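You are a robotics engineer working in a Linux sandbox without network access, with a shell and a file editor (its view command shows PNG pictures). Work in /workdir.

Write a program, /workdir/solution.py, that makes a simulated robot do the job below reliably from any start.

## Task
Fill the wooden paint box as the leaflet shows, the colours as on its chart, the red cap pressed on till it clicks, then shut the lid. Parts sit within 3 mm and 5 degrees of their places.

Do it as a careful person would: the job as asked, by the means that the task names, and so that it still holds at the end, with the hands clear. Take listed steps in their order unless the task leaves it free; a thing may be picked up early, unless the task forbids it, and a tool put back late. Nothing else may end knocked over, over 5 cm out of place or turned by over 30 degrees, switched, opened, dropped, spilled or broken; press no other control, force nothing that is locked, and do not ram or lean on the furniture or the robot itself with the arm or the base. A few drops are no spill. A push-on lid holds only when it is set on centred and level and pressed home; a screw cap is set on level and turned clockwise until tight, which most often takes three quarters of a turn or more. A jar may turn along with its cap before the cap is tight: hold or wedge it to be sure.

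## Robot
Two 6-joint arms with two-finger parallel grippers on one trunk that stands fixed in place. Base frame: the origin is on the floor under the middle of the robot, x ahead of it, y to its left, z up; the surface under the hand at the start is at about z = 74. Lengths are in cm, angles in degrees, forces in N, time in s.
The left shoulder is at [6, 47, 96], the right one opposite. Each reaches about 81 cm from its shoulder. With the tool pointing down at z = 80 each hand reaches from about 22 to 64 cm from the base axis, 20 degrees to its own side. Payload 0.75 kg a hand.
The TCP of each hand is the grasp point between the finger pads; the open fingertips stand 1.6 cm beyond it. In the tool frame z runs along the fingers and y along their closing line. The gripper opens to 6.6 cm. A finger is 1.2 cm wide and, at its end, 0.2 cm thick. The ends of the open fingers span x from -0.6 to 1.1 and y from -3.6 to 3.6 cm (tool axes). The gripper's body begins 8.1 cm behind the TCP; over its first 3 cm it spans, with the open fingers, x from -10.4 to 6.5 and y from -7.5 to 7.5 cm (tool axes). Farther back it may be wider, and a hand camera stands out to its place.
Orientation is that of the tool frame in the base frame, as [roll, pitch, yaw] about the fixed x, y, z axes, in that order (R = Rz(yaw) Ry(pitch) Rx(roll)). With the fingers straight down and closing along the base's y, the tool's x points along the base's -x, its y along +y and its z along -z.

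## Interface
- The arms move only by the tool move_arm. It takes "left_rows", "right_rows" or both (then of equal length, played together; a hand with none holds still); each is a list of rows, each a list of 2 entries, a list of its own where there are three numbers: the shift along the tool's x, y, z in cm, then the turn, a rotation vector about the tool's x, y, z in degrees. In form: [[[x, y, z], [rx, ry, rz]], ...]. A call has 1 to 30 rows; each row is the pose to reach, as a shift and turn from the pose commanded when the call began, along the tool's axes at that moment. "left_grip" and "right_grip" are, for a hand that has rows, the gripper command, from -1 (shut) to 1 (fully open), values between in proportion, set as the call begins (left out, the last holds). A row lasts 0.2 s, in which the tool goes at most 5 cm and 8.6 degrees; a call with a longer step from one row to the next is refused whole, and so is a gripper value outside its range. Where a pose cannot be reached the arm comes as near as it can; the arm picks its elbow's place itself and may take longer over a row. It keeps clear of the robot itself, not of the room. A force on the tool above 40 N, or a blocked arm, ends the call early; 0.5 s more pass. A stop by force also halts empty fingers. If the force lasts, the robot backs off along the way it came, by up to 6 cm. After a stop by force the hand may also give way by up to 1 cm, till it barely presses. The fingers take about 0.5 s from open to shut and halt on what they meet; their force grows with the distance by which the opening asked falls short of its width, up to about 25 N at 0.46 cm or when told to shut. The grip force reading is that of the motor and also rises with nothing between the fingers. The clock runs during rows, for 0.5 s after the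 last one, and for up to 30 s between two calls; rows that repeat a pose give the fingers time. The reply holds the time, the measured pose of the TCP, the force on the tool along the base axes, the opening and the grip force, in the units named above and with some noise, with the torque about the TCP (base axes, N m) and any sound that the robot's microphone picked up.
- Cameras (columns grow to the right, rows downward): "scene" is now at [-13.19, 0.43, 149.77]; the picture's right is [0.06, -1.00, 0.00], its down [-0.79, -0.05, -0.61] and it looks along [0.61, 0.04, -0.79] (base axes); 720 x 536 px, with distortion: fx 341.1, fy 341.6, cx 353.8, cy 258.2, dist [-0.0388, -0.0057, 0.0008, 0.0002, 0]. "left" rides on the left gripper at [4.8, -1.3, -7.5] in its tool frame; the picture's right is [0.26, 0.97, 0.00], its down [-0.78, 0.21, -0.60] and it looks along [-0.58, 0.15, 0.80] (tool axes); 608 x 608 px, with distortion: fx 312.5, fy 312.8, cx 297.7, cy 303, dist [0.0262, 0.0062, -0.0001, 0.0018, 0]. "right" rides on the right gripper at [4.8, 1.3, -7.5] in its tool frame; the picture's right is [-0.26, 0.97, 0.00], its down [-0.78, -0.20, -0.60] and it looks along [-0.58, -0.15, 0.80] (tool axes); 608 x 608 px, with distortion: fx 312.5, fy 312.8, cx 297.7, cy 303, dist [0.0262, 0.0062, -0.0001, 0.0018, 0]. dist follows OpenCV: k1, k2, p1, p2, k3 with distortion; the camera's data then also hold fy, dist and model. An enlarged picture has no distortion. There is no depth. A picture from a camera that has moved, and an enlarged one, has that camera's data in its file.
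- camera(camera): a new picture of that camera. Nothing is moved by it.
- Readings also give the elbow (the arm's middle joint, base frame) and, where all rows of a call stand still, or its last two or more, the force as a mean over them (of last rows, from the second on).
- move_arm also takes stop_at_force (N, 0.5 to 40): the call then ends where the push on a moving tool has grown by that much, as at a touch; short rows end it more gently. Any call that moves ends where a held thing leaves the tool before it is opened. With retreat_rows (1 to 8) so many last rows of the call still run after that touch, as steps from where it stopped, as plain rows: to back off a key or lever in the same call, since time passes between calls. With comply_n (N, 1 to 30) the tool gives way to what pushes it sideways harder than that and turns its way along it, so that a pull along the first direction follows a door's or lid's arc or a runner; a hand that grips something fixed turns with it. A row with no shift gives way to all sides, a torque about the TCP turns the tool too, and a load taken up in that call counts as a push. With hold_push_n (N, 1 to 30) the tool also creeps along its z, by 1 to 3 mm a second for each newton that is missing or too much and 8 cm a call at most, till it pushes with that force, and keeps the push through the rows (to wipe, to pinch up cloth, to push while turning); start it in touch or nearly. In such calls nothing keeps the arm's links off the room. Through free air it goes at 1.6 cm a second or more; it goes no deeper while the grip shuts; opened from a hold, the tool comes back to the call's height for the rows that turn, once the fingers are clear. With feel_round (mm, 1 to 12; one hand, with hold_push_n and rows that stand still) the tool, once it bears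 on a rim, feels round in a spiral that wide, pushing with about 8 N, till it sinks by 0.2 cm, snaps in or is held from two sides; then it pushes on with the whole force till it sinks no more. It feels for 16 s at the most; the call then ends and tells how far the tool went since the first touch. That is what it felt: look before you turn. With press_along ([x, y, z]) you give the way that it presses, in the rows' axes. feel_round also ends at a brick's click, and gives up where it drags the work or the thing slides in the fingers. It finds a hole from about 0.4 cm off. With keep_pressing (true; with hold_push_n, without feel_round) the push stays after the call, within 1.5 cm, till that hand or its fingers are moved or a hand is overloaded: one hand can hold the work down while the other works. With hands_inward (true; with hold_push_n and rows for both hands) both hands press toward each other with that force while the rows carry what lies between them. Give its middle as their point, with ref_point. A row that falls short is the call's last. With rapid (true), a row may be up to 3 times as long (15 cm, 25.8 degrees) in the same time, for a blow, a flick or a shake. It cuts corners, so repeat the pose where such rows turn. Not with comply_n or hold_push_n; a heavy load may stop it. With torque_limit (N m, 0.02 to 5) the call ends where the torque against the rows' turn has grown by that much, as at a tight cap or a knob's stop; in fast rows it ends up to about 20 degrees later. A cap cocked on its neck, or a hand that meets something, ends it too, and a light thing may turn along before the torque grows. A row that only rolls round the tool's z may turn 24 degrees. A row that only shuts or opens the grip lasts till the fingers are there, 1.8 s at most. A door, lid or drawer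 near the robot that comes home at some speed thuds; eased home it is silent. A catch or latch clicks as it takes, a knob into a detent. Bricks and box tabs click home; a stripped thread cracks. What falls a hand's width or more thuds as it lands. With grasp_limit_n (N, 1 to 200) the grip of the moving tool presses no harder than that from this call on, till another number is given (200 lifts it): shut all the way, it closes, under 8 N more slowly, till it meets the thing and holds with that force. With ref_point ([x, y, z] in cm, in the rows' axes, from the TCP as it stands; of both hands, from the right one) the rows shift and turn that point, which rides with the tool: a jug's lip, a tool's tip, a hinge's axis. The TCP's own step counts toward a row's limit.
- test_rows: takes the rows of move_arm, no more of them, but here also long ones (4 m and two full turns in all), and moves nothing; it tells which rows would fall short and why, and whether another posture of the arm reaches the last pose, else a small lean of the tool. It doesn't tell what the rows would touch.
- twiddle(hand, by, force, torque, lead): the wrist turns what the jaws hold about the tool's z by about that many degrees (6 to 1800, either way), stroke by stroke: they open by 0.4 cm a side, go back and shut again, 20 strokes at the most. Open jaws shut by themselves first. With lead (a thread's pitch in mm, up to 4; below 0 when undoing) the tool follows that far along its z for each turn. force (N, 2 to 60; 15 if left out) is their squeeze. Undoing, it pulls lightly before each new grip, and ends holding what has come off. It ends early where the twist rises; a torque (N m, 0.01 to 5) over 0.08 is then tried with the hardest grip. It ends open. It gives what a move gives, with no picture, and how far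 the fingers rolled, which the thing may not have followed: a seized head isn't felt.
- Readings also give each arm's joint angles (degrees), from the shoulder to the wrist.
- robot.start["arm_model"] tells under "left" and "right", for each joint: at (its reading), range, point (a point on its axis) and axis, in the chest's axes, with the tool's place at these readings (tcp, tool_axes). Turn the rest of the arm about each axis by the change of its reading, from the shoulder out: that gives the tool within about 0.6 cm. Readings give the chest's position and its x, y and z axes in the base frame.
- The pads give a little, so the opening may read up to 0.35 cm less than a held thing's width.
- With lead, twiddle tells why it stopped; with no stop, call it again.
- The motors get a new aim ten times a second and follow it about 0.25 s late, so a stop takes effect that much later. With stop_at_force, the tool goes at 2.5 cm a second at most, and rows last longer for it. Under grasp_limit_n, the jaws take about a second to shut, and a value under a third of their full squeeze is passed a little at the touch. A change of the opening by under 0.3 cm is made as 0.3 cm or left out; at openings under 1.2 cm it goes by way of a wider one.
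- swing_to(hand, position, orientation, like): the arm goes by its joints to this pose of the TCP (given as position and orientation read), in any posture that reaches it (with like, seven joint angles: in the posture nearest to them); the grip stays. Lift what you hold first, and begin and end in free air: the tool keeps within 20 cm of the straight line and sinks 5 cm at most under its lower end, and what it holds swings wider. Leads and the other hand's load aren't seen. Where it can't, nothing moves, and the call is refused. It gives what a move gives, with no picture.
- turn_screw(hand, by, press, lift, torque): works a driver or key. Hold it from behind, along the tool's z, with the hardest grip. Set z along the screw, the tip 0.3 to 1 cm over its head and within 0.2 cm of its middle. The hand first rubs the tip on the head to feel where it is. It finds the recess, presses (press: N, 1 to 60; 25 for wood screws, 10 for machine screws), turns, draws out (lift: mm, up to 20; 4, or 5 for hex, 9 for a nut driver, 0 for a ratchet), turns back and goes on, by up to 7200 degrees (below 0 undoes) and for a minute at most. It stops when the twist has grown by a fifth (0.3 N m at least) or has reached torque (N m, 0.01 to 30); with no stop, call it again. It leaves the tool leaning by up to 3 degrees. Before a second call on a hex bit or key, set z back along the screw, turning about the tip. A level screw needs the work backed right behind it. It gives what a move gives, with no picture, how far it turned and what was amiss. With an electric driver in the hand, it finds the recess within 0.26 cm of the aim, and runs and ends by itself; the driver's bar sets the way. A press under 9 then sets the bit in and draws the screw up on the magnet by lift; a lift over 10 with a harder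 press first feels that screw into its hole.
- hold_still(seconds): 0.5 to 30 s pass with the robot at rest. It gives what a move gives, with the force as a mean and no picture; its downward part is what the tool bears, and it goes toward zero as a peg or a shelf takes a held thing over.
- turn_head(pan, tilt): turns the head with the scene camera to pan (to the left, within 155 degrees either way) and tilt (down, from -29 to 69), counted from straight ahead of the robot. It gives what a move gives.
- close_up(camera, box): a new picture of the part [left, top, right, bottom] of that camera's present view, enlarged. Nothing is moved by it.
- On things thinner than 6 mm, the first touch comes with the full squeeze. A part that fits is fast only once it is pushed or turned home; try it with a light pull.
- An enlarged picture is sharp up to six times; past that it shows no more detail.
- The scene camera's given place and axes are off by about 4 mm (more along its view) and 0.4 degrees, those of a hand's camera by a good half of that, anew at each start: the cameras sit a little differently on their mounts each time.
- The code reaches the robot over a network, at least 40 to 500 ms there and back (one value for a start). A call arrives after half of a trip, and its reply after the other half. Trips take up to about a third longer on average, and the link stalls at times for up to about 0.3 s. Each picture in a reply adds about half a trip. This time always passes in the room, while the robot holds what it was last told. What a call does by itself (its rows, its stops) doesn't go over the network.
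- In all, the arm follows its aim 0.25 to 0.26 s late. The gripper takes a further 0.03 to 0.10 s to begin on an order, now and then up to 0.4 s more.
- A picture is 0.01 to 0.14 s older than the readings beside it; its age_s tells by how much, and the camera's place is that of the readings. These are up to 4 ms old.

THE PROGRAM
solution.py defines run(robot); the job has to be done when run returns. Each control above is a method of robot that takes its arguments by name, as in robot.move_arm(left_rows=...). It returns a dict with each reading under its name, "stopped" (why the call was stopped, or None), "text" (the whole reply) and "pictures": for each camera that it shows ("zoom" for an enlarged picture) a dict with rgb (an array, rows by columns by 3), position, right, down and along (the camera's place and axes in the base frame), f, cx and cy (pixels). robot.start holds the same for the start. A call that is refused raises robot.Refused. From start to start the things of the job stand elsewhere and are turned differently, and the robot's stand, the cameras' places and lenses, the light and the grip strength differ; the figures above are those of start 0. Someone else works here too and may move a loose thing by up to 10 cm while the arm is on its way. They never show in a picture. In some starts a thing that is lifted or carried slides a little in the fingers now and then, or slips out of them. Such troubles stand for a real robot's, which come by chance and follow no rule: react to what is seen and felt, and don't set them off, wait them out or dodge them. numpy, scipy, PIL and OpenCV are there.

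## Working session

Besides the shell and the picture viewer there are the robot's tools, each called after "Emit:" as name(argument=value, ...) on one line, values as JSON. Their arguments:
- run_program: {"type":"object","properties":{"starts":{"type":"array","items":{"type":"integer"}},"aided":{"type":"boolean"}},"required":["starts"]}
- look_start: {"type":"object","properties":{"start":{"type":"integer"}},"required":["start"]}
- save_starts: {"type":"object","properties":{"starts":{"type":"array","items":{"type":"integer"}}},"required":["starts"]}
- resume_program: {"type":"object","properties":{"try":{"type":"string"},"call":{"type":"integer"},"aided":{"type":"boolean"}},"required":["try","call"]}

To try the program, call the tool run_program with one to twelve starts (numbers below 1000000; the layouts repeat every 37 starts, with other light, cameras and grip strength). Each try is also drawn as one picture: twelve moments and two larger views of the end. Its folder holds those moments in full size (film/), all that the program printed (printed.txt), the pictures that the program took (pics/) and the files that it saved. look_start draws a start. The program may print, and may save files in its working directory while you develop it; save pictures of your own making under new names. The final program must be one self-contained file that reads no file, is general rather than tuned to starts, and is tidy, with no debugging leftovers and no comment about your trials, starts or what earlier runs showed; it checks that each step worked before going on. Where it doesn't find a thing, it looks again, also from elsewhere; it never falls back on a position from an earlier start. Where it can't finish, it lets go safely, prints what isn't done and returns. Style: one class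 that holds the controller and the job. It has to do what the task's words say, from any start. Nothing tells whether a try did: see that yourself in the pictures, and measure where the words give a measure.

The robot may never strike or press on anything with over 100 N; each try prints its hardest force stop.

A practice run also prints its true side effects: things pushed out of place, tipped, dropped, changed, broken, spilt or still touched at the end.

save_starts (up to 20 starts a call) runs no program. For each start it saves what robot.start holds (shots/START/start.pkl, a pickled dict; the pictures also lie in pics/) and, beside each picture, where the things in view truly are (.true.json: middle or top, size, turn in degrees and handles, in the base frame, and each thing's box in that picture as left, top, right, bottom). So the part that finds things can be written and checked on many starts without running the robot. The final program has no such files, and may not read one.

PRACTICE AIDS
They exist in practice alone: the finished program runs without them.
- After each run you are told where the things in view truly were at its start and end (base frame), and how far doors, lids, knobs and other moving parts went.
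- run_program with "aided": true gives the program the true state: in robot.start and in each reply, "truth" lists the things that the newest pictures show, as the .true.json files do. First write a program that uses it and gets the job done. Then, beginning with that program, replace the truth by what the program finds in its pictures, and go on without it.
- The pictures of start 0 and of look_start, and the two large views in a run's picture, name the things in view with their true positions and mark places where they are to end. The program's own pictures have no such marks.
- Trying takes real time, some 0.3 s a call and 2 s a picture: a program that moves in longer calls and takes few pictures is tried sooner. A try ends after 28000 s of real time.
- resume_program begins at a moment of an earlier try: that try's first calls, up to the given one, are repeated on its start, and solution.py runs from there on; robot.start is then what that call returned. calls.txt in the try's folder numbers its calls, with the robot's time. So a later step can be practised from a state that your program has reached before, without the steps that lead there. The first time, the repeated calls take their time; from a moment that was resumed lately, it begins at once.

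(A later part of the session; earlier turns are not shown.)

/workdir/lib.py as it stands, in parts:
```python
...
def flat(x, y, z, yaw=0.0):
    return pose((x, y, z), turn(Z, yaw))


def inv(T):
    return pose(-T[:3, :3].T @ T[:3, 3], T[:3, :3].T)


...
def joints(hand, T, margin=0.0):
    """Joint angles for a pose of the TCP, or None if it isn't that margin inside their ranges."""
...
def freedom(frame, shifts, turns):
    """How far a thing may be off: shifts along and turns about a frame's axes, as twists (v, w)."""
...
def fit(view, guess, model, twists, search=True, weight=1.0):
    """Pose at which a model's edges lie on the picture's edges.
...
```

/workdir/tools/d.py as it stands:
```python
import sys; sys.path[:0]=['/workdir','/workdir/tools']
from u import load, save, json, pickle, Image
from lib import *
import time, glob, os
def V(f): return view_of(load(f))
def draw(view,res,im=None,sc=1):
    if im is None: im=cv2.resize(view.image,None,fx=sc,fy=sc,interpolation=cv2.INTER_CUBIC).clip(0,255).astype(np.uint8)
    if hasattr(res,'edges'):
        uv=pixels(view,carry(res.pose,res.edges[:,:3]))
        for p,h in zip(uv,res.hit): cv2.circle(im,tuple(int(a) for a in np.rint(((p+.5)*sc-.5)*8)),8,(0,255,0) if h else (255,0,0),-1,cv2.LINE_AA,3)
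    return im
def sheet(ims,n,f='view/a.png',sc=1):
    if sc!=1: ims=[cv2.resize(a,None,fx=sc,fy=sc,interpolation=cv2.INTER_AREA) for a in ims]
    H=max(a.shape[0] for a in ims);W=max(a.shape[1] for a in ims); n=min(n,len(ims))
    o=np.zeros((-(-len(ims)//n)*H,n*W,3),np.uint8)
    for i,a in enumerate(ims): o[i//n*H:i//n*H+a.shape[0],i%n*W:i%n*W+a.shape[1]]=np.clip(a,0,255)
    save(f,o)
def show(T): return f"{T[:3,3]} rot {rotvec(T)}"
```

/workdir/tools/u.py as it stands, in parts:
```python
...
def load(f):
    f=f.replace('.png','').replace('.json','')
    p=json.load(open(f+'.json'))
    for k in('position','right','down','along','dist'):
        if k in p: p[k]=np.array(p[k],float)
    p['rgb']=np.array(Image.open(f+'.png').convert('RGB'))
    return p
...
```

Emit:
run_program(starts=[2,19,24], aided=true)

```text
start 2: the program ran to its end; ended at 134 s after 94 calls; force stops 0; side effects: none; picture: runs/014_start2/film.png
truly, at the start (base frame, cm): wooden paint box middle [42.6, -1.0, 74.8], turned -114.0 degrees; yellow paint pan middle [37.2, 21.2, 75.2], turned -92.0 degrees; orange paint pan middle [57.8, 27.0, 75.2], turned -90.0 degrees; red paint pan middle [51.0, 21.2, 75.2], turned -88.0 degrees; pink paint pan middle [39.0, 27.9, 75.2], turned -163.0 degrees; purple paint pan middle [51.1, 39.1, 74.8], turned -81.0 degrees; blue paint pan middle [57.8, 32.8, 75.2], turned -86.0 degrees; teal paint pan middle [44.0, 27.0, 75.2], turned -88.0 degrees; green paint pan middle [44.1, 21.2, 75.2], turned -90.0 degrees; beige paint pan middle [57.9, 21.2, 75.2], turned -86.0 degrees; brown paint pan middle [37.4, 39.4, 74.8], turned -61.0 degrees; grey paint pan middle [51.0, 30.4, 75.2], turned 59.0 degrees; black paint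 pan middle [44.3, 39.2, 74.8], turned -71.0 degrees; mixing dish middle [31.7, -39.5, 75.3], turned 94.0 degrees; lifting pad middle [36.6, -27.7, 75.7], turned 31.0 degrees; water pot middle [49.6, -40.0, 75.5], turned -122.0 degrees
truly, at the end (base frame, cm): wooden paint box middle [42.6, -1.0, 74.8], turned -114.0 degrees; yellow paint pan middle [37.2, 21.2, 75.2], turned -92.0 degrees; orange paint pan middle [57.8, 27.0, 75.2], turned -90.0 degrees; red paint pan middle [51.0, 21.2, 75.2], turned -88.0 degrees; pink paint pan middle [39.0, 27.9, 75.2], turned -163.0 degrees; purple paint pan middle [51.1, 39.1, 74.8], turned -81.0 degrees; blue paint pan middle [57.8, 32.8, 75.2], turned -86.0 degrees; teal paint pan middle [44.0, 27.0, 75.2], turned -88.0 degrees; green paint pan middle [44.1, 21.2, 75.2], turned -90.0 degrees; beige paint pan middle [57.9, 21.2, 75.2], turned -86.0 degrees; brown paint pan middle [37.4, 39.4, 74.8], turned -61.0 degrees; grey paint pan middle [51.0, 30.4, 75.2], turned 59.0 degrees; black paint pan middle [44.3, 39.2, 74.8], turned -71.0 degrees; mixing dish middle [31.7, -39.5, 75.3], turned 94.0 degrees; lifting pad middle [36.6, -27.7, 75.7], turned 31.0 degrees; water pot middle [49.6, -40.0, 75.5], turned -122.0 degrees

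start 19: the program ran to its end; ended at 107 s after 94 calls; force stops 0; side effects: none; picture: runs/014_start19/film.png
truly, at the start (base frame, cm): wooden paint box middle [38.0, -6.8, 74.8], turned -108.0 degrees; yellow paint pan middle [30.3, 15.4, 75.2], turned -92.0 degrees; orange paint pan middle [43.4, 26.9, 75.2], turned -1.0 degrees; red paint pan middle [44.1, 15.4, 75.2], turned -88.0 degrees; pink paint pan middle [30.3, 21.2, 75.2], turned -93.0 degrees; purple paint pan middle [56.9, 34.0, 74.8], turned -77.0 degrees; blue paint pan middle [38.0, 25.6, 75.2], turned 9.0 degrees; teal paint pan middle [30.9, 34.3, 74.8], turned -58.0 degrees; green paint pan middle [37.2, 15.4, 75.2], turned -90.0 degrees; beige paint pan middle [51.0, 15.4, 75.2], turned -86.0 degrees; brown paint pan middle [49.2, 33.5, 74.8], turned -94.0 degrees; grey paint pan middle [44.1, 21.2, 75.2], turned -83.0 degrees; black paint pan middle [30.3, 27.0, 75.2], turned -94.0 degrees; mixing dish middle [40.0, -30.0, 75.6], turned -90.0 degrees; lifting pad middle [33.1, -48.0, 74.9], turned -168.0 degrees; water pot middle [54.2, -48.2, 75.0], turned 136.0 degrees
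truly, at the end (base frame, cm): wooden paint box middle [38.0, -6.8, 74.8], turned -108.0 degrees; yellow paint pan middle [30.3, 15.4, 75.2], turned -92.0 degrees; orange paint pan middle [43.4, 26.9, 75.2], turned -1.0 degrees; red paint pan middle [44.1, 15.4, 75.2], turned -88.0 degrees; pink paint pan middle [30.3, 21.2, 75.2], turned -93.0 degrees; purple paint pan middle [56.9, 34.0, 74.8], turned -77.0 degrees; blue paint pan middle [38.0, 25.6, 75.2], turned 9.0 degrees; teal paint pan middle [30.9, 34.3, 74.8], turned -58.0 degrees; green paint pan middle [37.2, 15.4, 75.2], turned -90.0 degrees; beige paint pan middle [51.0, 15.4, 75.2], turned -86.0 degrees; brown paint pan middle [49.2, 33.5, 74.8], turned -94.0 degrees; grey paint pan middle [44.1, 21.2, 75.2], turned -83.0 degrees; black paint pan middle [30.3, 27.0, 75.2], turned -94.0 degrees; mixing dish middle [40.0, -30.0, 75.6], turned -90.0 degrees; lifting pad middle [33.1, -48.0, 74.9], turned -168.0 degrees; water pot middle [54.2, -48.2, 75.0], turned 136.0 degrees

start 24: the program ran to its end; ended at 88 s after 94 calls; force stops 0; side effects: none; picture: runs/014_start24/film.png
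truly, at the start (base frame, cm): wooden paint box middle [49.6, -1.5, 74.8], turned -86.0 degrees; yellow paint pan middle [42.4, 20.5, 75.2], turned -95.0 degrees; orange paint pan middle [63.4, 25.1, 75.2], turned -93.0 degrees; red paint pan middle [56.2, 19.7, 75.2], turned -91.0 degrees; pink paint pan middle [41.2, 27.0, 75.2], turned 46.0 degrees; purple paint pan middle [60.9, 31.5, 75.2], turned 44.0 degrees; blue paint pan middle [52.0, 38.8, 74.8], turned -90.0 degrees; teal paint pan middle [47.7, 27.7, 75.2], turned 79.0 degrees; green paint pan middle [49.3, 20.1, 75.2], turned -93.0 degrees; beige paint pan middle [63.1, 19.3, 75.2], turned -89.0 degrees; brown paint pan middle [50.3, 32.8, 75.2], turned 63.0 degrees; grey paint pan middle [56.5, 25.5, 75.2], turned -87.0 degrees; black paint pan middle [43.1, 32.0, 75.2], turned -97.0 degrees; mixing dish middle [57.7, -39.3, 75.5], turned -35.0 degrees; lifting pad middle [48.8, -44.7, 74.9], turned 11.0 degrees; water pot middle [44.8, -33.5, 75.8], turned 147.0 degrees
truly, at the end (base frame, cm): wooden paint box middle [49.6, -1.5, 74.8], turned -86.0 degrees; yellow paint pan middle [42.4, 20.5, 75.2], turned -95.0 degrees; orange paint pan middle [63.4, 25.1, 75.2], turned -93.0 degrees; red paint pan middle [56.2, 19.7, 75.2], turned -91.0 degrees; pink paint pan middle [41.2, 27.0, 75.2], turned 46.0 degrees; purple paint pan middle [60.9, 31.5, 75.2], turned 44.0 degrees; blue paint pan middle [52.0, 38.8, 74.8], turned -90.0 degrees; teal paint pan middle [47.7, 27.7, 75.2], turned 79.0 degrees; green paint pan middle [49.3, 20.1, 75.2], turned -93.0 degrees; beige paint pan middle [63.1, 19.3, 75.2], turned -89.0 degrees; brown paint pan middle [50.3, 32.8, 75.2], turned 63.0 degrees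; grey paint pan middle [56.5, 25.5, 75.2], turned -87.0 degrees; black paint pan middle [43.1, 32.0, 75.2], turned -97.0 degrees; mixing dish middle [57.7, -39.3, 75.5], turned -35.0 degrees; lifting pad middle [48.8, -44.7, 74.9], turned 11.0 degrees; water pot middle [44.8, -33.5, 75.8], turned 147.0 degrees
```

```bash
cd /workdir; ls -d runs/* | tail -3
```

```text
runs/014_start19
runs/014_start2
runs/014_start24
```

```bash
cd /workdir; cat > /tmp/a.py <<'E'
import sys; sys.path.insert(0,'tools')
from d import *
out={}
for s in (2,19,24):
    R=f'runs/014_start{s}'
    B,log=pickle.load(open(glob.glob(R+'/**/log7.pkl',recursive=True)[0],'rb'))
    fs=sorted(f for f in glob.glob(R+'/pics/*.png') if '000_' not in f)
    rows=[]; corr={'left':np.eye(4),'right':np.eye(4)}
    for f,(h,Rd,cp,T,st) in zip(fs,log):
        v=V(f); best=None
        for k in (0,-6,6):
            G=Rd@flat(0,0,0,k)@inv(Rd)@B
            r=fit(v,G,deck_edges,freedom(inv(G)@Rd,.6,(2,2,3)))
            if best is None or r.count>best.count: best=r
        r=best
        true=B@inv(r.pose)@Rd; E=inv(Rd)@true
        if s==2 or len(rows)%6==0: print(s,h,joints(h,Rd).round(),show(E),'%.2f'%r.met)
        rows.append((h,Rd,true,r.met,T,st,inv(Rd)@cp))
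    out[s]=(B,rows)
pickle.dump(out,open('/tmp/cal.pkl','wb'))
for h in('left','right'): print(np.mean([r[6] for s in out for r in out[s][1] if r[0]==h],0).round(4).tolist())
E
python3 /tmp/a.py
```

```text
2 left [  45.   42.   43.   12.   88. -162.] [0.04 0.38 0.69] rot [4.6  2.64 4.9 ] 0.97
2 left [  40.   18.   81.    5.   62. -150.] [-0.16  0.51  0.33] rot [2.85 3.23 7.02] 0.91
2 left [  20.   13.   86.   18.   76. -144.] [ 0.14 -0.03  0.5 ] rot [3.59 3.58 5.85] 0.69
2 left [  28.   27.   71.   27.   73. -109.] [ 0.02 -0.25  0.93] rot [0.83 4.54 6.06] 0.99
2 left [  28.   26.   67.   -7.   95. -103.] [-0.22  0.67 -0.2 ] rot [-0.18  5.81  4.25] 0.69
2 left [ 16.  24.  78.  33.  94. -93.] [0.48 0.21 0.95] rot [-0.25  5.77  3.95] 0.80
2 left [ 30.  30.  60.  24.  89. -92.] [0.03 0.08 0.97] rot [-0.65  5.16  4.68] 0.96
2 left [ 28.   7.  99.  32.  75. -84.] [0.48 0.03 0.85] rot [-1.1   4.95  5.75] 0.96
2 left [ 22.  10.  96.  12.  72. -70.] [-0.1   0.13  0.37] rot [-2.86  4.04  6.25] 0.88
2 left [ 43.  34.  57.  -1. 105. -59.] [-0.7   0.43  0.24] rot [-4.08  3.74  3.29] 0.83
2 left [ 24.  -1. 106.  25.  71. -55.] [0.22 0.15 0.6 ] rot [-3.57  3.25  6.22] 0.96
2 left [ 54.  10.  94. -18.  78. -54.] [-0.81  0.63 -0.22] rot [-4.64  2.7   5.69] 0.95
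2 left [ 30.   2. 108.  19.  74. -51.] [0.01 0.39 0.6 ] rot [-4.05  3.1   5.94] 0.88
2 left [ 56. -10. 117.  -9.  60. -40.] [-0.76  0.45  0.07] rot [-4.02  0.96  7.2 ] 0.98
2 left [ 56. -14. 116. -10.  73. -37.] [-0.62  0.79  0.09] rot [-4.58  1.04  6.29] 0.91
2 left [ 34.   9.  95.  11.  54. -35.] [-0.39 -0.39  0.3 ] rot [-3.47  0.69  7.62] 0.77
2 left [ 18.   5. 106.  24.  55. -27.] [ 0.08 -0.01  0.56] rot [-3.61  0.54  7.51] 0.90
2 left [54. 36. 46. -7. 96. 15.] [-0.51 -0.67  0.11] rot [-4.1  -3.36  4.28] 0.84
2 left [ 45.   1. 111.  -6.  47.  27.] [-0.36 -0.8  -0.  ] rot [-1.68 -3.23  8.05] 0.99
2 left [ 68.  46.  35. -23. 108.  59.] [ 0.08 -1.   -0.55] rot [-0.47 -5.66  3.16] 0.98
2 left [ 68.  47.  34. -14.  87. 117.] [ 0.87 -0.25 -0.21] rot [ 4.15 -3.37  4.91] 0.90
2 left [ 64.  47.  32. -11.  93. 128.] [ 0.84 -0.12 -0.09] rot [ 4.62 -2.75  4.45] 0.93
2 right [  44.   38.   42.    4.   93. -124.] [0.14 0.41 0.08] rot [ 0.02 -0.92 -6.84] 0.99
2 right [ 32.   9. 101.  26.  56. -71.] [ 0.36  0.24 -0.09] rot [-0.48 -0.62 -6.22] 0.98
2 right [ 47.  20.  81.   3.  73. -62.] [0.31 0.35 0.09] rot [-0.85 -0.42 -6.46] 0.91
2 right [28. 29. 66. 16. 92.  5.] [ 0.48  0.12 -0.05] rot [-1.    0.24 -6.79] 0.66
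2 right [62.  9. 98.  6. 59. 46.] [ 0.28 -0.05  0.16] rot [-0.11  0.87 -6.26] 0.94
2 right [ 72.  36.  57. -13.  78.  60.] [ 0.2  -0.09  0.29] rot [ 0.28  1.21 -6.59] 0.99
2 right [ 67.  -7. 117. -31.  44.  61.] [ 0.57 -0.14  0.18] rot [ 0.77  0.92 -6.23] 1.00
2 right [ 71.  24.  80. -29.  71.  94.] [ 0.28 -0.19  0.35] rot [ 1.11  0.87 -6.58] 1.00
19 left [  45.   42.   43.   12.   89. -162.] [-0.27  0.82 -0.41] rot [-5.64  3.5  -4.77] 0.97
19 left [ 31.  42.  46.  36. 110. -90.] [-0.76  0.01 -0.01] rot [-5.27 -4.18 -2.76] 0.99
19 left [ 30.   1. 108.  19.  74. -51.] [-0.06 -0.87  0.66] rot [ 2.92 -5.51 -4.91] 0.48
19 left [47.  8. 96. 12. 70. 55.] [ 0.52 -1.03 -0.35] rot [ 6.31  0.97 -5.85] 0.93
19 right [ 47.  -9. 111. -10.  77. -38.] [-0.25 -0.23 -0.07] rot [1.95 1.31 2.34] 0.99
24 left [  40.   17.   82.    5.   62. -149.] [ 0.19 -0.18  0.37] rot [-0.6   0.02 -2.26] 1.00
24 left [ 31.  24.  73. -13.  69. -83.] [ 0.05 -0.19  0.36] rot [-0.65 -0.49 -2.47] 0.96
24 left [ 30.   0. 108.  19.  73. -51.] [0.19 0.19 0.52] rot [-0.1  -0.71 -1.96] 0.80
24 left [ 63.  21.  87. -26.  49.  72.] [ 0.46 -0.07  0.27] rot [ 0.52  0.04 -2.53] 1.00
24 right [  9.  30.  73.  39.  91. -86.] [0.29 0.14 0.59] rot [ 1.55  0.44 -0.24] 0.92
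[[0.2565, -0.7757, -0.5766, 4.756], [0.9665, 0.2057, 0.1533, -1.2743], [-0.0003, -0.5966, 0.8025, -7.5629], [0.0, 0.0, 0.0, 1.0]]
[[-0.2555, -0.7759, -0.5767, 4.7428], [0.9668, -0.2052, -0.1523, 1.2659], [-0.0002, -0.5965, 0.8026, -7.5121], [0.0, 0.0, 0.0, 1.0]]
```

```bash
cd /workdir && ls -la . src tools exp runs && cat src/00_head.py src/10_geom.py
```

```text
.:
total 76
drwxr-xr-x 10 agent agent  4096 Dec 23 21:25 .
drwxr-xr-x 22 root  root   4096 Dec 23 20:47 ..
drwxr-xr-x  2 agent agent  4096 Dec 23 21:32 exp
-rw-r--r--  1 agent agent 14529 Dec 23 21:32 lib.py
drwxr-xr-x  2 agent agent  4096 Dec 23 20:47 pics
drwxr-xr-x 16 agent agent  4096 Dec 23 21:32 runs
drwxr-xr-x 39 agent agent  4096 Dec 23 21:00 shots
-rw-r--r--  1 agent agent 17488 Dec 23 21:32 solution.py
drwxr-xr-x  2 agent agent  4096 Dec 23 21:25 src
drwxr-xr-x  3 agent agent  4096 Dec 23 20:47 start0
drwxr-xr-x  2 agent agent  4096 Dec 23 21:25 tools
drwxr-xr-x  2 agent agent  4096 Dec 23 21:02 view

exp:
total 40
drwxr-xr-x  2 agent agent 4096 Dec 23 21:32 .
drwxr-xr-x 10 agent agent 4096 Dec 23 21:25 ..
-rw-r--r--  1 agent agent 1468 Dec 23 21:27 arm.py
-rw-r--r--  1 agent agent 2311 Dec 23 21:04 base.py
-rw-r--r--  1 agent agent 1231 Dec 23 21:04 e2.py
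-rw-r--r--  1 agent agent  650 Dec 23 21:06 e3.py
-rw-r--r--  1 agent agent 1242 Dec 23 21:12 e4.py
-rw-r--r--  1 agent agent 1385 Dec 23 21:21 e5.py
-rw-r--r--  1 agent agent 1428 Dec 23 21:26 e6.py
-rw-r--r--  1 agent agent 1491 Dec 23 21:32 e7.py

runs:
total 64
drwxr-xr-x 16 agent agent 4096 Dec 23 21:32 .
drwxr-xr-x 10 agent agent 4096 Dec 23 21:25 ..
drwxr-xr-x  3 agent agent 4096 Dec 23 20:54 002_start1
drwxr-xr-x  4 agent agent 4096 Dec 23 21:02 004_start13
drwxr-xr-x  4 agent agent 4096 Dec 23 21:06 005_start13
drwxr-xr-x  4 agent agent 4096 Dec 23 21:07 006_start18
drwxr-xr-x  4 agent agent 4096 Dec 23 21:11 007_start18
drwxr-xr-x  4 agent agent 4096 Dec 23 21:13 008_start24
drwxr-xr-x  4 agent agent 4096 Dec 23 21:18 009_start19
drwxr-xr-x  4 agent agent 4096 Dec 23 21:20 010_start19
drwxr-xr-x  4 agent agent 4096 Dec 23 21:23 011_start18
drwxr-xr-x  4 agent agent 4096 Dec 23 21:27 012_start2
drwxr-xr-x  4 agent agent 4096 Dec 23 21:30 013_start2
drwxr-xr-x  4 agent agent 4096 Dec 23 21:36 014_start19
drwxr-xr-x  4 agent agent 4096 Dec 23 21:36 014_start2
drwxr-xr-x  4 agent agent 4096 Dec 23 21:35 014_start24

src:
total 32
drwxr-xr-x  2 agent agent 4096 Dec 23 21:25 .
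drwxr-xr-x 10 agent agent 4096 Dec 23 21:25 ..
-rw-r--r--  1 agent agent 1473 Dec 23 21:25 00_head.py
-rw-r--r--  1 agent agent 2902 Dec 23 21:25 10_geom.py
-rw-r--r--  1 agent agent 8895 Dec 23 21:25 20_fit.py
-rw-r--r--  1 agent agent 1259 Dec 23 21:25 30_models.py

tools:
total 28
drwxr-xr-x  2 agent agent 4096 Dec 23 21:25 .
drwxr-xr-x 10 agent agent 4096 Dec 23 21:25 ..
-rwxr-xr-x  1 agent agent  244 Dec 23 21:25 build.sh
-rw-r--r--  1 agent agent 1006 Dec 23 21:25 d.py
-rw-r--r--  1 agent agent  782 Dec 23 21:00 sheet.py
-rw-r--r--  1 agent agent  634 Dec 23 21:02 tile.py
-rw-r--r--  1 agent agent 1236 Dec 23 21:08 u.py
"""Fills the wooden paint box as its leaflet shows, and shuts the lid.

Lengths are in cm and angles in degrees. A pose is a 4 x 4 matrix. The box's frame lies in the
middle of its deck, x to the right as seen from the front, y toward the hinge. A part's frame lies
in the middle of its underside, with the axes that the box has once the part is in its pocket.
"""
from types import SimpleNamespace as Record

import cv2
import numpy as np
from scipy.optimize import linear_sum_assignment
from scipy.spatial.transform import Rotation

X, Y, Z = np.eye(3)

# The arms.
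SHOULDER = {'left': np.array([6., 47., 96.]), 'right': np.array([6., -47., 96.])}
SENSE = {'left': -1, 'right': 1}
UPPER_ARM, ELBOW_OFFSET, FOREARM, HAND = 30.0, 5.96, 30.0, 19.97
JOINT_RANGE = np.array([[-175, 175], [-104, 70], [12, 178], [-175, 175], [-105, 126], [-175, 175]])
FULL_OPENING = 6.6
TIP = 1.6

# The box.
TABLE = 74.0
BOX_LENGTH, BOX_WIDTH, BOX_HEIGHT = 27.0, 15.0, 1.4
POCKET_DEPTH = 0.8
LID_OPEN, LID_DEPTH = 112.0, 2.2
COLOURS = ['yellow', 'orange', 'red', 'pink', 'purple', 'blue',
           'teal', 'green', 'beige', 'brown', 'grey', 'black']
POCKETS = {name: (-11.3 + 2.9 * (i % 6), 4.35 - 5.3 * (i // 6), 2.5, 3.9)
           for i, name in enumerate(COLOURS)}
POCKETS.update(dish=(9.1, 4.35, 6.7, 3.9), pad=(11.2, -0.95, 2.7, 3.9), pot=(7.0, -0.95, 3.3, 3.3),
               vial=(9.0, -5.55, 6.4, 1.95), brush=(-4.5, -5.55, 15.8, 1.35))
FINGER_RECESS = (-4.5, -5.55, 3.6, 3.1)


def turn(axis, degrees=1.0):
    """Rotation matrix about an axis whose length scales the angle."""
    return Rotation.from_rotvec(np.asarray(axis, float) * degrees, degrees=True).as_matrix()


def rotvec(R):
    return Rotation.from_matrix(R[:3, :3]).as_rotvec(degrees=True)


def pose(p=(0, 0, 0), R=np.eye(3)):
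    T = np.eye(4)
    T[:3, :3], T[:3, 3] = R[:3, :3], p
    return T


def flat(x, y, z, yaw=0.0):
    return pose((x, y, z), turn(Z, yaw))


def inv(T):
    return pose(-T[:3, :3].T @ T[:3, 3], T[:3, :3].T)


def carry(T, points):
    return np.asarray(points, float) @ T[:3, :3].T + T[:3, 3]


def yaw_of(T):
    return np.degrees(np.arctan2(T[1, 0] - T[0, 1], T[0, 0] + T[1, 1]))


def tilt_of(T):
    return np.degrees(np.arccos(np.clip(T[2, 2], -1, 1)))


def wrap(degrees, period=360.0):
    return (degrees + period / 2) % period - period / 2


def norm(v):
    return np.linalg.norm(v, axis=-1)


def unit(v):
    return v / np.maximum(norm(v), 1e-9)[..., None]


def blend(A, B, share):
    """The pose that lies this share of the way from A to B."""
    return pose(A[:3, 3] + share * (B[:3, 3] - A[:3, 3]),
                A[:3, :3] @ turn(rotvec(inv(A) @ B), share))


def leaning(azimuth, lean):
    """Tool axes: fingers down, the wrist leaning toward the azimuth with the camera under it."""
    return turn(Z, azimuth) @ turn(X, 180) @ turn(Y, -lean)


def forward(hand, q):
    """Pose of the TCP at these six joint angles."""
    s = SENSE[hand]
    upper = turn(Z, s * q[0]) @ turn(Y, q[1])
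    fore = upper @ turn(Y, q[2])
    tool = fore @ turn(Z, s * q[3]) @ turn(Y, q[4]) @ turn(Z, s * q[5])
    return pose(SHOULDER[hand] + upper @ [ELBOW_OFFSET, 0, UPPER_ARM] + FOREARM * fore[:, 2]
                + HAND * tool[:, 2], tool)


def joints(hand, T, margin=0.0):
    """Joint angles for a pose of the TCP, or None if it isn't that margin inside their ranges."""
    s = SENSE[hand]
    wrist = T[:3, 3] - HAND * T[:3, 2] - SHOULDER[hand]
    upper, reach = np.hypot(UPPER_ARM, ELBOW_OFFSET), norm(wrist)
    if not 12 < reach < upper + FOREARM:
        return None
    offset = np.degrees(np.arctan2(ELBOW_OFFSET, UPPER_ARM))
    bend = np.degrees(np.arccos((reach ** 2 - upper ** 2 - FOREARM ** 2) / (2 * upper * FOREARM)))
    rise = np.degrees(np.arccos((reach ** 2 + upper ** 2 - FOREARM ** 2) / (2 * upper * reach)))
    azimuth = np.degrees(np.arctan2(wrist[1], wrist[0]))
    q2, q3 = np.degrees(np.arccos(wrist[2] / reach)) - rise - offset, bend + offset
    M = (turn(Z, azimuth) @ turn(Y, q2 + q3)).T @ T[:3, :3]
    q4, q5, q6 = np.degrees([np.arctan2(M[1, 2], M[0, 2]), np.arccos(np.clip(M[2, 2], -1, 1)),
                             np.arctan2(M[2, 1], -M[2, 0])])
    q = np.array([s * azimuth, q2, q3, s * q4, q5, s * q6])
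    inside = (q >= JOINT_RANGE[:, 0] + margin) & (q <= JOINT_RANGE[:, 1] - margin)
    return q if inside.all() else None
```

```bash
cd /workdir && cat src/20_fit.py src/30_models.py exp/arm.py exp/e7.py tools/d.py tools/build.sh
```

```text
def view_of(picture):
    """A picture with its lens and with the camera's pose as it is read."""
    axes = np.column_stack([picture['right'], picture['down'], picture['along']])
    return Record(image=np.asarray(picture['rgb'], np.float32),
                  pose=pose(picture['position'], Rotation.from_matrix(axes).as_matrix()),
                  focal=np.array([picture['f'], picture.get('fy', picture['f'])]),
                  centre=np.array([picture['cx'], picture['cy']]),
                  dist=np.asarray(picture.get('dist', np.zeros(5)), float))


def project(view, points):
    """Pixels of points that are given in the camera's frame."""
    depth = np.maximum(points[..., 2], 0.2)
    x, y = np.clip(points[..., 0] / depth, -2, 2), np.clip(points[..., 1] / depth, -2, 2)
    k1, k2, p1, p2 = view.dist[:4]
    r2 = np.minimum(x * x + y * y, 3.0)
    gain = 1 + k1 * r2 + k2 * r2 * r2
    return np.stack([x * gain + 2 * p1 * x * y + p2 * (r2 + 2 * x * x),
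                     y * gain + 2 * p2 * x * y + p1 * (r2 + 2 * y * y)], -1) * view.focal + view.centre


def pixels(view, points):
    """Pixels of points that are given in the base frame."""
    return project(view, carry(inv(view.pose), points))


def sample(image, uv):
    uv = np.asarray(uv, np.float32)
    return cv2.remap(image, uv[..., 0], uv[..., 1], cv2.INTER_LINEAR, borderMode=cv2.BORDER_REPLICATE)


def inside(view, uv, border=3):
    height, width = view.image.shape[:2]
    return ((uv >= border) & (uv < np.array([width, height]) - border - 1)).all(-1)


def line(a, b, lighter=(0, 0, 0), step=0.25, gap=0.15):
    """Samples along an edge: rows of place, direction and the side that looks lighter, if known."""
    a, b = np.asarray(a, float), np.asarray(b, float)
    length = norm(b - a)
    shares = np.linspace(gap, length - gap, max(2, int(length / step))) / length
    rest = np.tile(np.r_[(b - a) / length, lighter], (len(shares), 1))
    return np.column_stack([a + shares[:, None] * (b - a), rest])


def outline(corners, z, outward=0, **spacing):
    """Edges of a level anticlockwise polygon; outward is 1 if it is lighter outside, -1 if inside."""
    corners = [np.array([x, y, z]) for x, y in corners]
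    return np.vstack([line(a, b, outward * np.cross(unit(b - a), Z), **spacing)
                      for a, b in zip(corners, corners[1:] + corners[:1])])


def rectangle(x, y, length, width):
    return [(x + i * length / 2, y + j * width / 2) for i, j in ((-1, -1), (1, -1), (1, 1), (-1, 1))]


def ring(x, y, z, radius, outward=0, count=40):
    a = np.arange(count) * 2 * np.pi / count
    out = np.column_stack([np.cos(a), np.sin(a), 0 * a])
    return np.column_stack([radius * out + [x, y, z], np.cross(Z, out), outward * out])


def moved(T, edges):
    return np.column_stack([carry(T, edges[:, :3]), edges[:, 3:6] @ T[:3, :3].T, edges[:, 6:9] @ T[:3, :3].T])


def behind(points, eye, T, size, margin=0.0):
    """Which points are hidden from the eye by a block that stands on the pose T."""
    half = np.asarray(size) / 2
    a, b = carry(inv(T), eye) - half * Z, carry(inv(T), points) - half * Z
    way = np.where(np.abs(b - a) < 1e-9, 1e-9, b - a)
    t1, t2 = (-half - margin - a) / way, (half + margin - a) / way
    near, far = np.minimum(t1, t2).max(-1), np.maximum(t1, t2).min(-1)
    return (near < far) & (near < 1) & (far > 0)


def freedom(frame, shifts, turns):
    """How far a thing may be off: shifts along and turns about a frame's axes, as twists (v, w)."""
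    origin, axes = frame[:3, 3], frame[:3, :3].T
    twists = [np.r_[axis * s, 0, 0, 0] for axis, s in zip(axes, np.broadcast_to(shifts, 3)) if s]
    for axis, degrees in zip(axes, np.broadcast_to(turns, 3)):
        if degrees:
            w = axis * np.radians(degrees)
            twists.append(np.r_[np.cross(origin, w), w])
    return np.array(twists)


def twisted(twist):
    v, w = twist[:3], twist[3:]
    return pose(v + np.cross(w, v) / 2 + np.cross(w, np.cross(w, v)) / 6, turn(np.degrees(w)))


def edge_scan(view, T, edges, twists, reach, stride):
    """Contrast across each model edge, and how many pixels each twist moves that edge."""
    C = inv(view.pose) @ T
    points = carry(C, edges[:, :3])
    uv = project(view, points)

    def image_way(ways):
        return (project(view, points + 0.01 * ways @ C[:3, :3].T) - uv) / 0.01

    along = unit(image_way(edges[:, 3:6]))
    across = along[:, ::-1] * [1, -1]
    lighter = np.sign((image_way(edges[:, 6:9]) * across).sum(1))
    gain = np.column_stack([(image_way(t[:3] + np.cross(t[3:], edges[:, :3])) * across).sum(1)
                            for t in twists])
    offsets = np.arange(-reach - 1, reach + 2) * stride
    spots = uv[:, None] + offsets[:, None] * across[:, None]
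    image = cv2.GaussianBlur(view.image, (0, 0), 0.7 * stride)
    strip = sum(sample(image, spots + k * stride * along[:, None]) for k in (-2, -1, 0, 1, 2)) / 5
    slope = (strip[:, 2:] - strip[:, :-2]) / (strip[:, 1:-1].mean(2, keepdims=True) / 2 + 60)
    signed = slope.mean(2) * lighter[:, None]
    contrast = np.where(lighter[:, None] == 0, norm(slope) / np.sqrt(3), np.maximum(signed, -0.25 * signed))
    valid = inside(view, spots[:, 1:-1])
    if hasattr(view, 'hidden'):
        valid &= sample(view.hidden, spots[:, 1:-1]) < 0.5
    return contrast * valid, gain, valid[:, reach] & (points[:, 2] > 0.5)


def fit(view, guess, model, twists, search=True, weight=1.0):
    """Pose at which a model's edges lie on the picture's edges.

    model(eye) gives the edges that show from that place in its frame; twists, in that frame too,
    tell how far off the guess may be. The result tells the share of the edges that were met.
    """
    rng = np.random.default_rng(0)
    state = np.zeros(len(twists))
    result = Record(pose=guess, met=0.0, count=0, off=0.0, spread=np.inf)

    def scan(reach, stride):
        T = guess @ twisted(state @ twists)
        edges = model(carry(inv(T), view.pose[:3, 3]))
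        if len(edges) < 8:
            return None
        contrast, gain, shown = edge_scan(view, T, edges, twists, reach, stride)
        return (contrast[shown], gain[shown], edges[shown]) if shown.sum() >= 8 else None

    first = scan(2, 1)
    if first is None:
        return result
    span = np.percentile(norm(first[1]), 80)
    scale = 1.0
    while search and span * scale > 1.2:
        stride = max(1.0, span * scale / 10)
        found = scan(32, stride)
        if found is None:
            return result
        contrast, gain, _ = found
        keep = rng.permutation(len(gain))[:350]
        contrast, gain = contrast[keep], gain[keep] / stride
        score = (contrast / (contrast + 0.06)).astype(np.float32)
        rows = np.arange(len(gain))
        mean, root = np.zeros(len(state)), scale * np.eye(len(state))
        for blur in (2.5, 2.0, 1.5, 1.2, 1.0, 1.0):
            soft = cv2.GaussianBlur(score, (0, 0), blur, sigmaY=0.01)
            soft = np.pad(soft - soft.mean(1, keepdims=True), ((0, 0), (1, 1)))
            tries = mean + rng.standard_normal((1500, len(state))) @ root.T
            total = soft[rows, np.clip(np.rint(tries @ gain.T).astype(int) + 33, 0, 66)].sum(1)
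            best = tries[np.argsort(0.4 * ((tries + state) ** 2).sum(1) - total)[:40]]
            mean = best[:12].mean(0)
            root = np.linalg.cholesky(1.3 * np.cov(best.T).reshape(len(state), -1) + 1e-5 * np.eye(len(state)))
        state = state + mean
        scale *= 0.3
    for reach, limit in ((6, 4.0), (4, 2.5), (3, 1.6), (3, 1.3)):
        found = scan(reach, 1)
        if found is None:
            return result
        contrast, gain, edges = found
        rows, steps = np.arange(len(gain)), np.arange(1 - reach, reach)
        middle = contrast[:, 1:-1]
        peaks = middle * ((middle >= contrast[:, :-2]) & (middle > contrast[:, 2:]) & (contrast[:, :-2] > 0))
        k = (np.sqrt(peaks) * np.exp(-0.5 * (steps / limit) ** 2)).argmax(1)
        before, peak, after = contrast[rows, k], contrast[rows, k + 1], contrast[rows, k + 2]
        miss = steps[k] + np.clip(0.5 * (before - after) / np.minimum(before - 2 * peak + after, -1e-6), -1, 1)
        trust = np.clip((peaks[rows, k] - 0.015) / 0.06, 0, 1)
        change = np.zeros(len(state))
        for _ in range(5):
            rest = miss - gain @ change
            w = weight * trust / (1 + (2.5 * rest / limit) ** 2) ** 2
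            normal = gain.T @ (gain * w[:, None]) + np.eye(len(state))
            change = np.linalg.solve(normal, gain.T @ (w * miss) - state)
        state = state + change
    met = (trust > 0.15) & (np.abs(rest) < 1.0)
    return Record(pose=guess @ twisted(state @ twists), met=met.mean(), count=int(met.sum()),
                  off=np.abs(state).max(), edges=edges, hit=met, rest=rest,
                  spread=np.sqrt(np.trace(twists[:, :3].T @ np.linalg.inv(normal) @ twists[:, :3])))


def lid_frame(angle):
    """The lid's frame in the box's: on the hinge, y toward the back of the shut lid, z its top."""
    return pose((0, BOX_WIDTH / 2, 0), turn(X, -angle))


def pocket_outlines():
    """Corners of the straight-sided pockets."""
    shapes = {name: rectangle(*POCKETS[name]) for name in POCKETS if name not in ('pot', 'brush')}
    a, b, c, d = rectangle(*POCKETS['brush'])
    e, f, g, h = rectangle(*FINGER_RECESS)
    shapes['brush'] = [a, (e[0], a[1]), e, f, (f[0], a[1]), b, c, (g[0], c[1]), g, h, (h[0], c[1]), d]
    return shapes


def deck_edges(eye, filled=(), step=0.25):
    """The edges of the box's lower half that show from the eye, but for the filled pockets' rims."""
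    edges = [outline(corners, 0, 1, step=step) for name, corners in pocket_outlines().items()
             if name not in filled]
    if 'pot' not in filled:
        edges.append(ring(*POCKETS['pot'][:2], 0, POCKETS['pot'][2] / 2, 1, int(10 / step)))
    rim = outline(rectangle(0, 0, BOX_LENGTH, BOX_WIDTH), 0, -1, step=step)
    edges = np.vstack(edges + [rim[rim[:, 1] < BOX_WIDTH / 2 - 0.1]])
    lid = lid_frame(LID_OPEN) @ pose((0, -BOX_WIDTH / 2, 0))
    return edges[~behind(edges[:, :3], eye, lid, (BOX_LENGTH, BOX_WIDTH, LID_DEPTH), 0.1)]


import pickle, time
np.set_printoptions(precision=2,suppress=True,linewidth=200)
class Arm:
    def __init__(s,robot):
        s.robot=robot; s.state=robot.start; s.aim={}; s.log=[]
    def call(s,name,**k):
        s.state={**s.state,**getattr(s.robot,name)(**k)}; return s.state
    def reading(s,h): return pose(s.state[h+'_position'],Rotation.from_euler('xyz',s.state[h+'_orientation'],degrees=True).as_matrix())
    def swing(s,h,T):
        s.call('swing_to',hand=h,position=T[:3,3].tolist(),orientation=Rotation.from_matrix(T[:3,:3]).as_euler('xyz',degrees=True).tolist()); s.aim[h]=T
    def play(s,h,poses,grip=None,**k):
        while poses:
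            part,poses=poses[:30],poses[30:]
            rel=[inv(s.aim[h])@T for T in part]
            a={h+'_rows':[[T[:3,3].tolist(),rotvec(T).tolist()] for T in rel]}
            if grip is not None: a[h+'_grip']=grip
            s.call('move_arm',**a,**k); s.aim[h]=part[-1]
            if s.state['stopped']: print('STOP',s.state['stopped'])
    def move(s,h,T,step=3,deg=7,hold=0,**k):
        A=s.aim[h]; n=int(max(1,np.ceil(norm(T[:3,3]-A[:3,3])/step),np.ceil(norm(rotvec(inv(A)@T))/deg)))
        s.play(h,[blend(A,T,i/n) for i in range(1,n+1)]+[T]*hold,**k)
    def look(s,cam): return view_of(s.call('camera',camera=cam)['pictures'][cam])
    def truth(s,name):
        t=[t for t in s.state['truth'] if name in t['name']]
        return t[0] if t else None
def show(T): return f"{T[:3,3]} {rotvec(T)}"
CAM={'left':pose([4.8,-1.3,-7.5],Rotation.from_matrix(np.array([[.26,.97,0],[-.78,.21,-.6],[-.58,.15,.8]]).T).as_matrix()),
     'right':pose([4.8,1.3,-7.5],Rotation.from_matrix(np.array([[-.26,.97,0],[-.78,-.2,-.6],[-.58,-.15,.8]]).T).as_matrix())}
def run(robot):
    a=Arm(robot)
    t=a.truth('box'); B=flat(*t['centre'][:2],75.4,t['yaw'])
    rng=np.random.default_rng(3); log=[]
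    a.swing('right',pose([22,-50,100],leaning(180,0)))
    a.swing('left',pose([22,50,100],leaning(180,0)))
    for h,n in (('left',22),('right',8)):
        v=view_of(robot.start['pictures'][h]); Ts=[]
        while len(Ts)<n:
            T=pose([rng.uniform(25,60),-SENSE[h]*rng.uniform(-10,30),rng.uniform(97,102)],leaning(rng.uniform(0,360),rng.uniform(-15,40))@turn(X,rng.uniform(-20,20)))
            q=joints(h,T,6)
            if q is None or abs(q[3])>100 or q[4]<15: continue
            v.pose=T@CAM[h]; uv=pixels(v,carry(B,[[-9,0,0],[9,0,0],[0,4,0],[0,-5,0]]))
            if carry(inv(B),v.pose[:3,3])[1]>10: continue
            if (inside(v,uv,20)&((uv[:,1]<220)|(abs(uv[:,0]-310)<100))).all(): Ts.append(T)
        Ts.sort(key=lambda T:joints(h,T)[5])
        for T in Ts:
            a.swing(h,T); a.call('hold_still',seconds=.5)
            v=a.look(h)
            log.append((h,a.reading(h),v.pose,T,dict((k,a.state[h+k]) for k in('_contact_force','_torque','_joint angles'))))
        a.swing(h,pose([22,-50*SENSE[h],100],leaning(180,0)))
    pickle.dump((B,log),open('log7.pkl','wb'))
import sys; sys.path[:0]=['/workdir','/workdir/tools']
from u import load, save, json, pickle, Image
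from lib import *
import time, glob, os
def V(f): return view_of(load(f))
def draw(view,res,im=None,sc=1):
    if im is None: im=cv2.resize(view.image,None,fx=sc,fy=sc,interpolation=cv2.INTER_CUBIC).clip(0,255).astype(np.uint8)
    if hasattr(res,'edges'):
        uv=pixels(view,carry(res.pose,res.edges[:,:3]))
        for p,h in zip(uv,res.hit): cv2.circle(im,tuple(int(a) for a in np.rint(((p+.5)*sc-.5)*8)),8,(0,255,0) if h else (255,0,0),-1,cv2.LINE_AA,3)
    return im
def sheet(ims,n,f='view/a.png',sc=1):
    if sc!=1: ims=[cv2.resize(a,None,fx=sc,fy=sc,interpolation=cv2.INTER_AREA) for a in ims]
    H=max(a.shape[0] for a in ims);W=max(a.shape[1] for a in ims); n=min(n,len(ims))
    o=np.zeros((-(-len(ims)//n)*H,n*W,3),np.uint8)
    for i,a in enumerate(ims): o[i//n*H:i//n*H+a.shape[0],i%n*W:i%n*W+a.shape[1]]=np.clip(a,0,255)
    save(f,o)
def show(T): return f"{T[:3,3]} rot {rotvec(T)}"
#!/bin/bash
# build.sh [experiment file]: joins the parts into solution.py
cd /workdir; cat src/*.py > lib.py; cp lib.py solution.py
if [ -n "$1" ]; then cat "$@" >> solution.py; fi
python3 -c "import ast;ast.parse(open('solution.py').read())"
```

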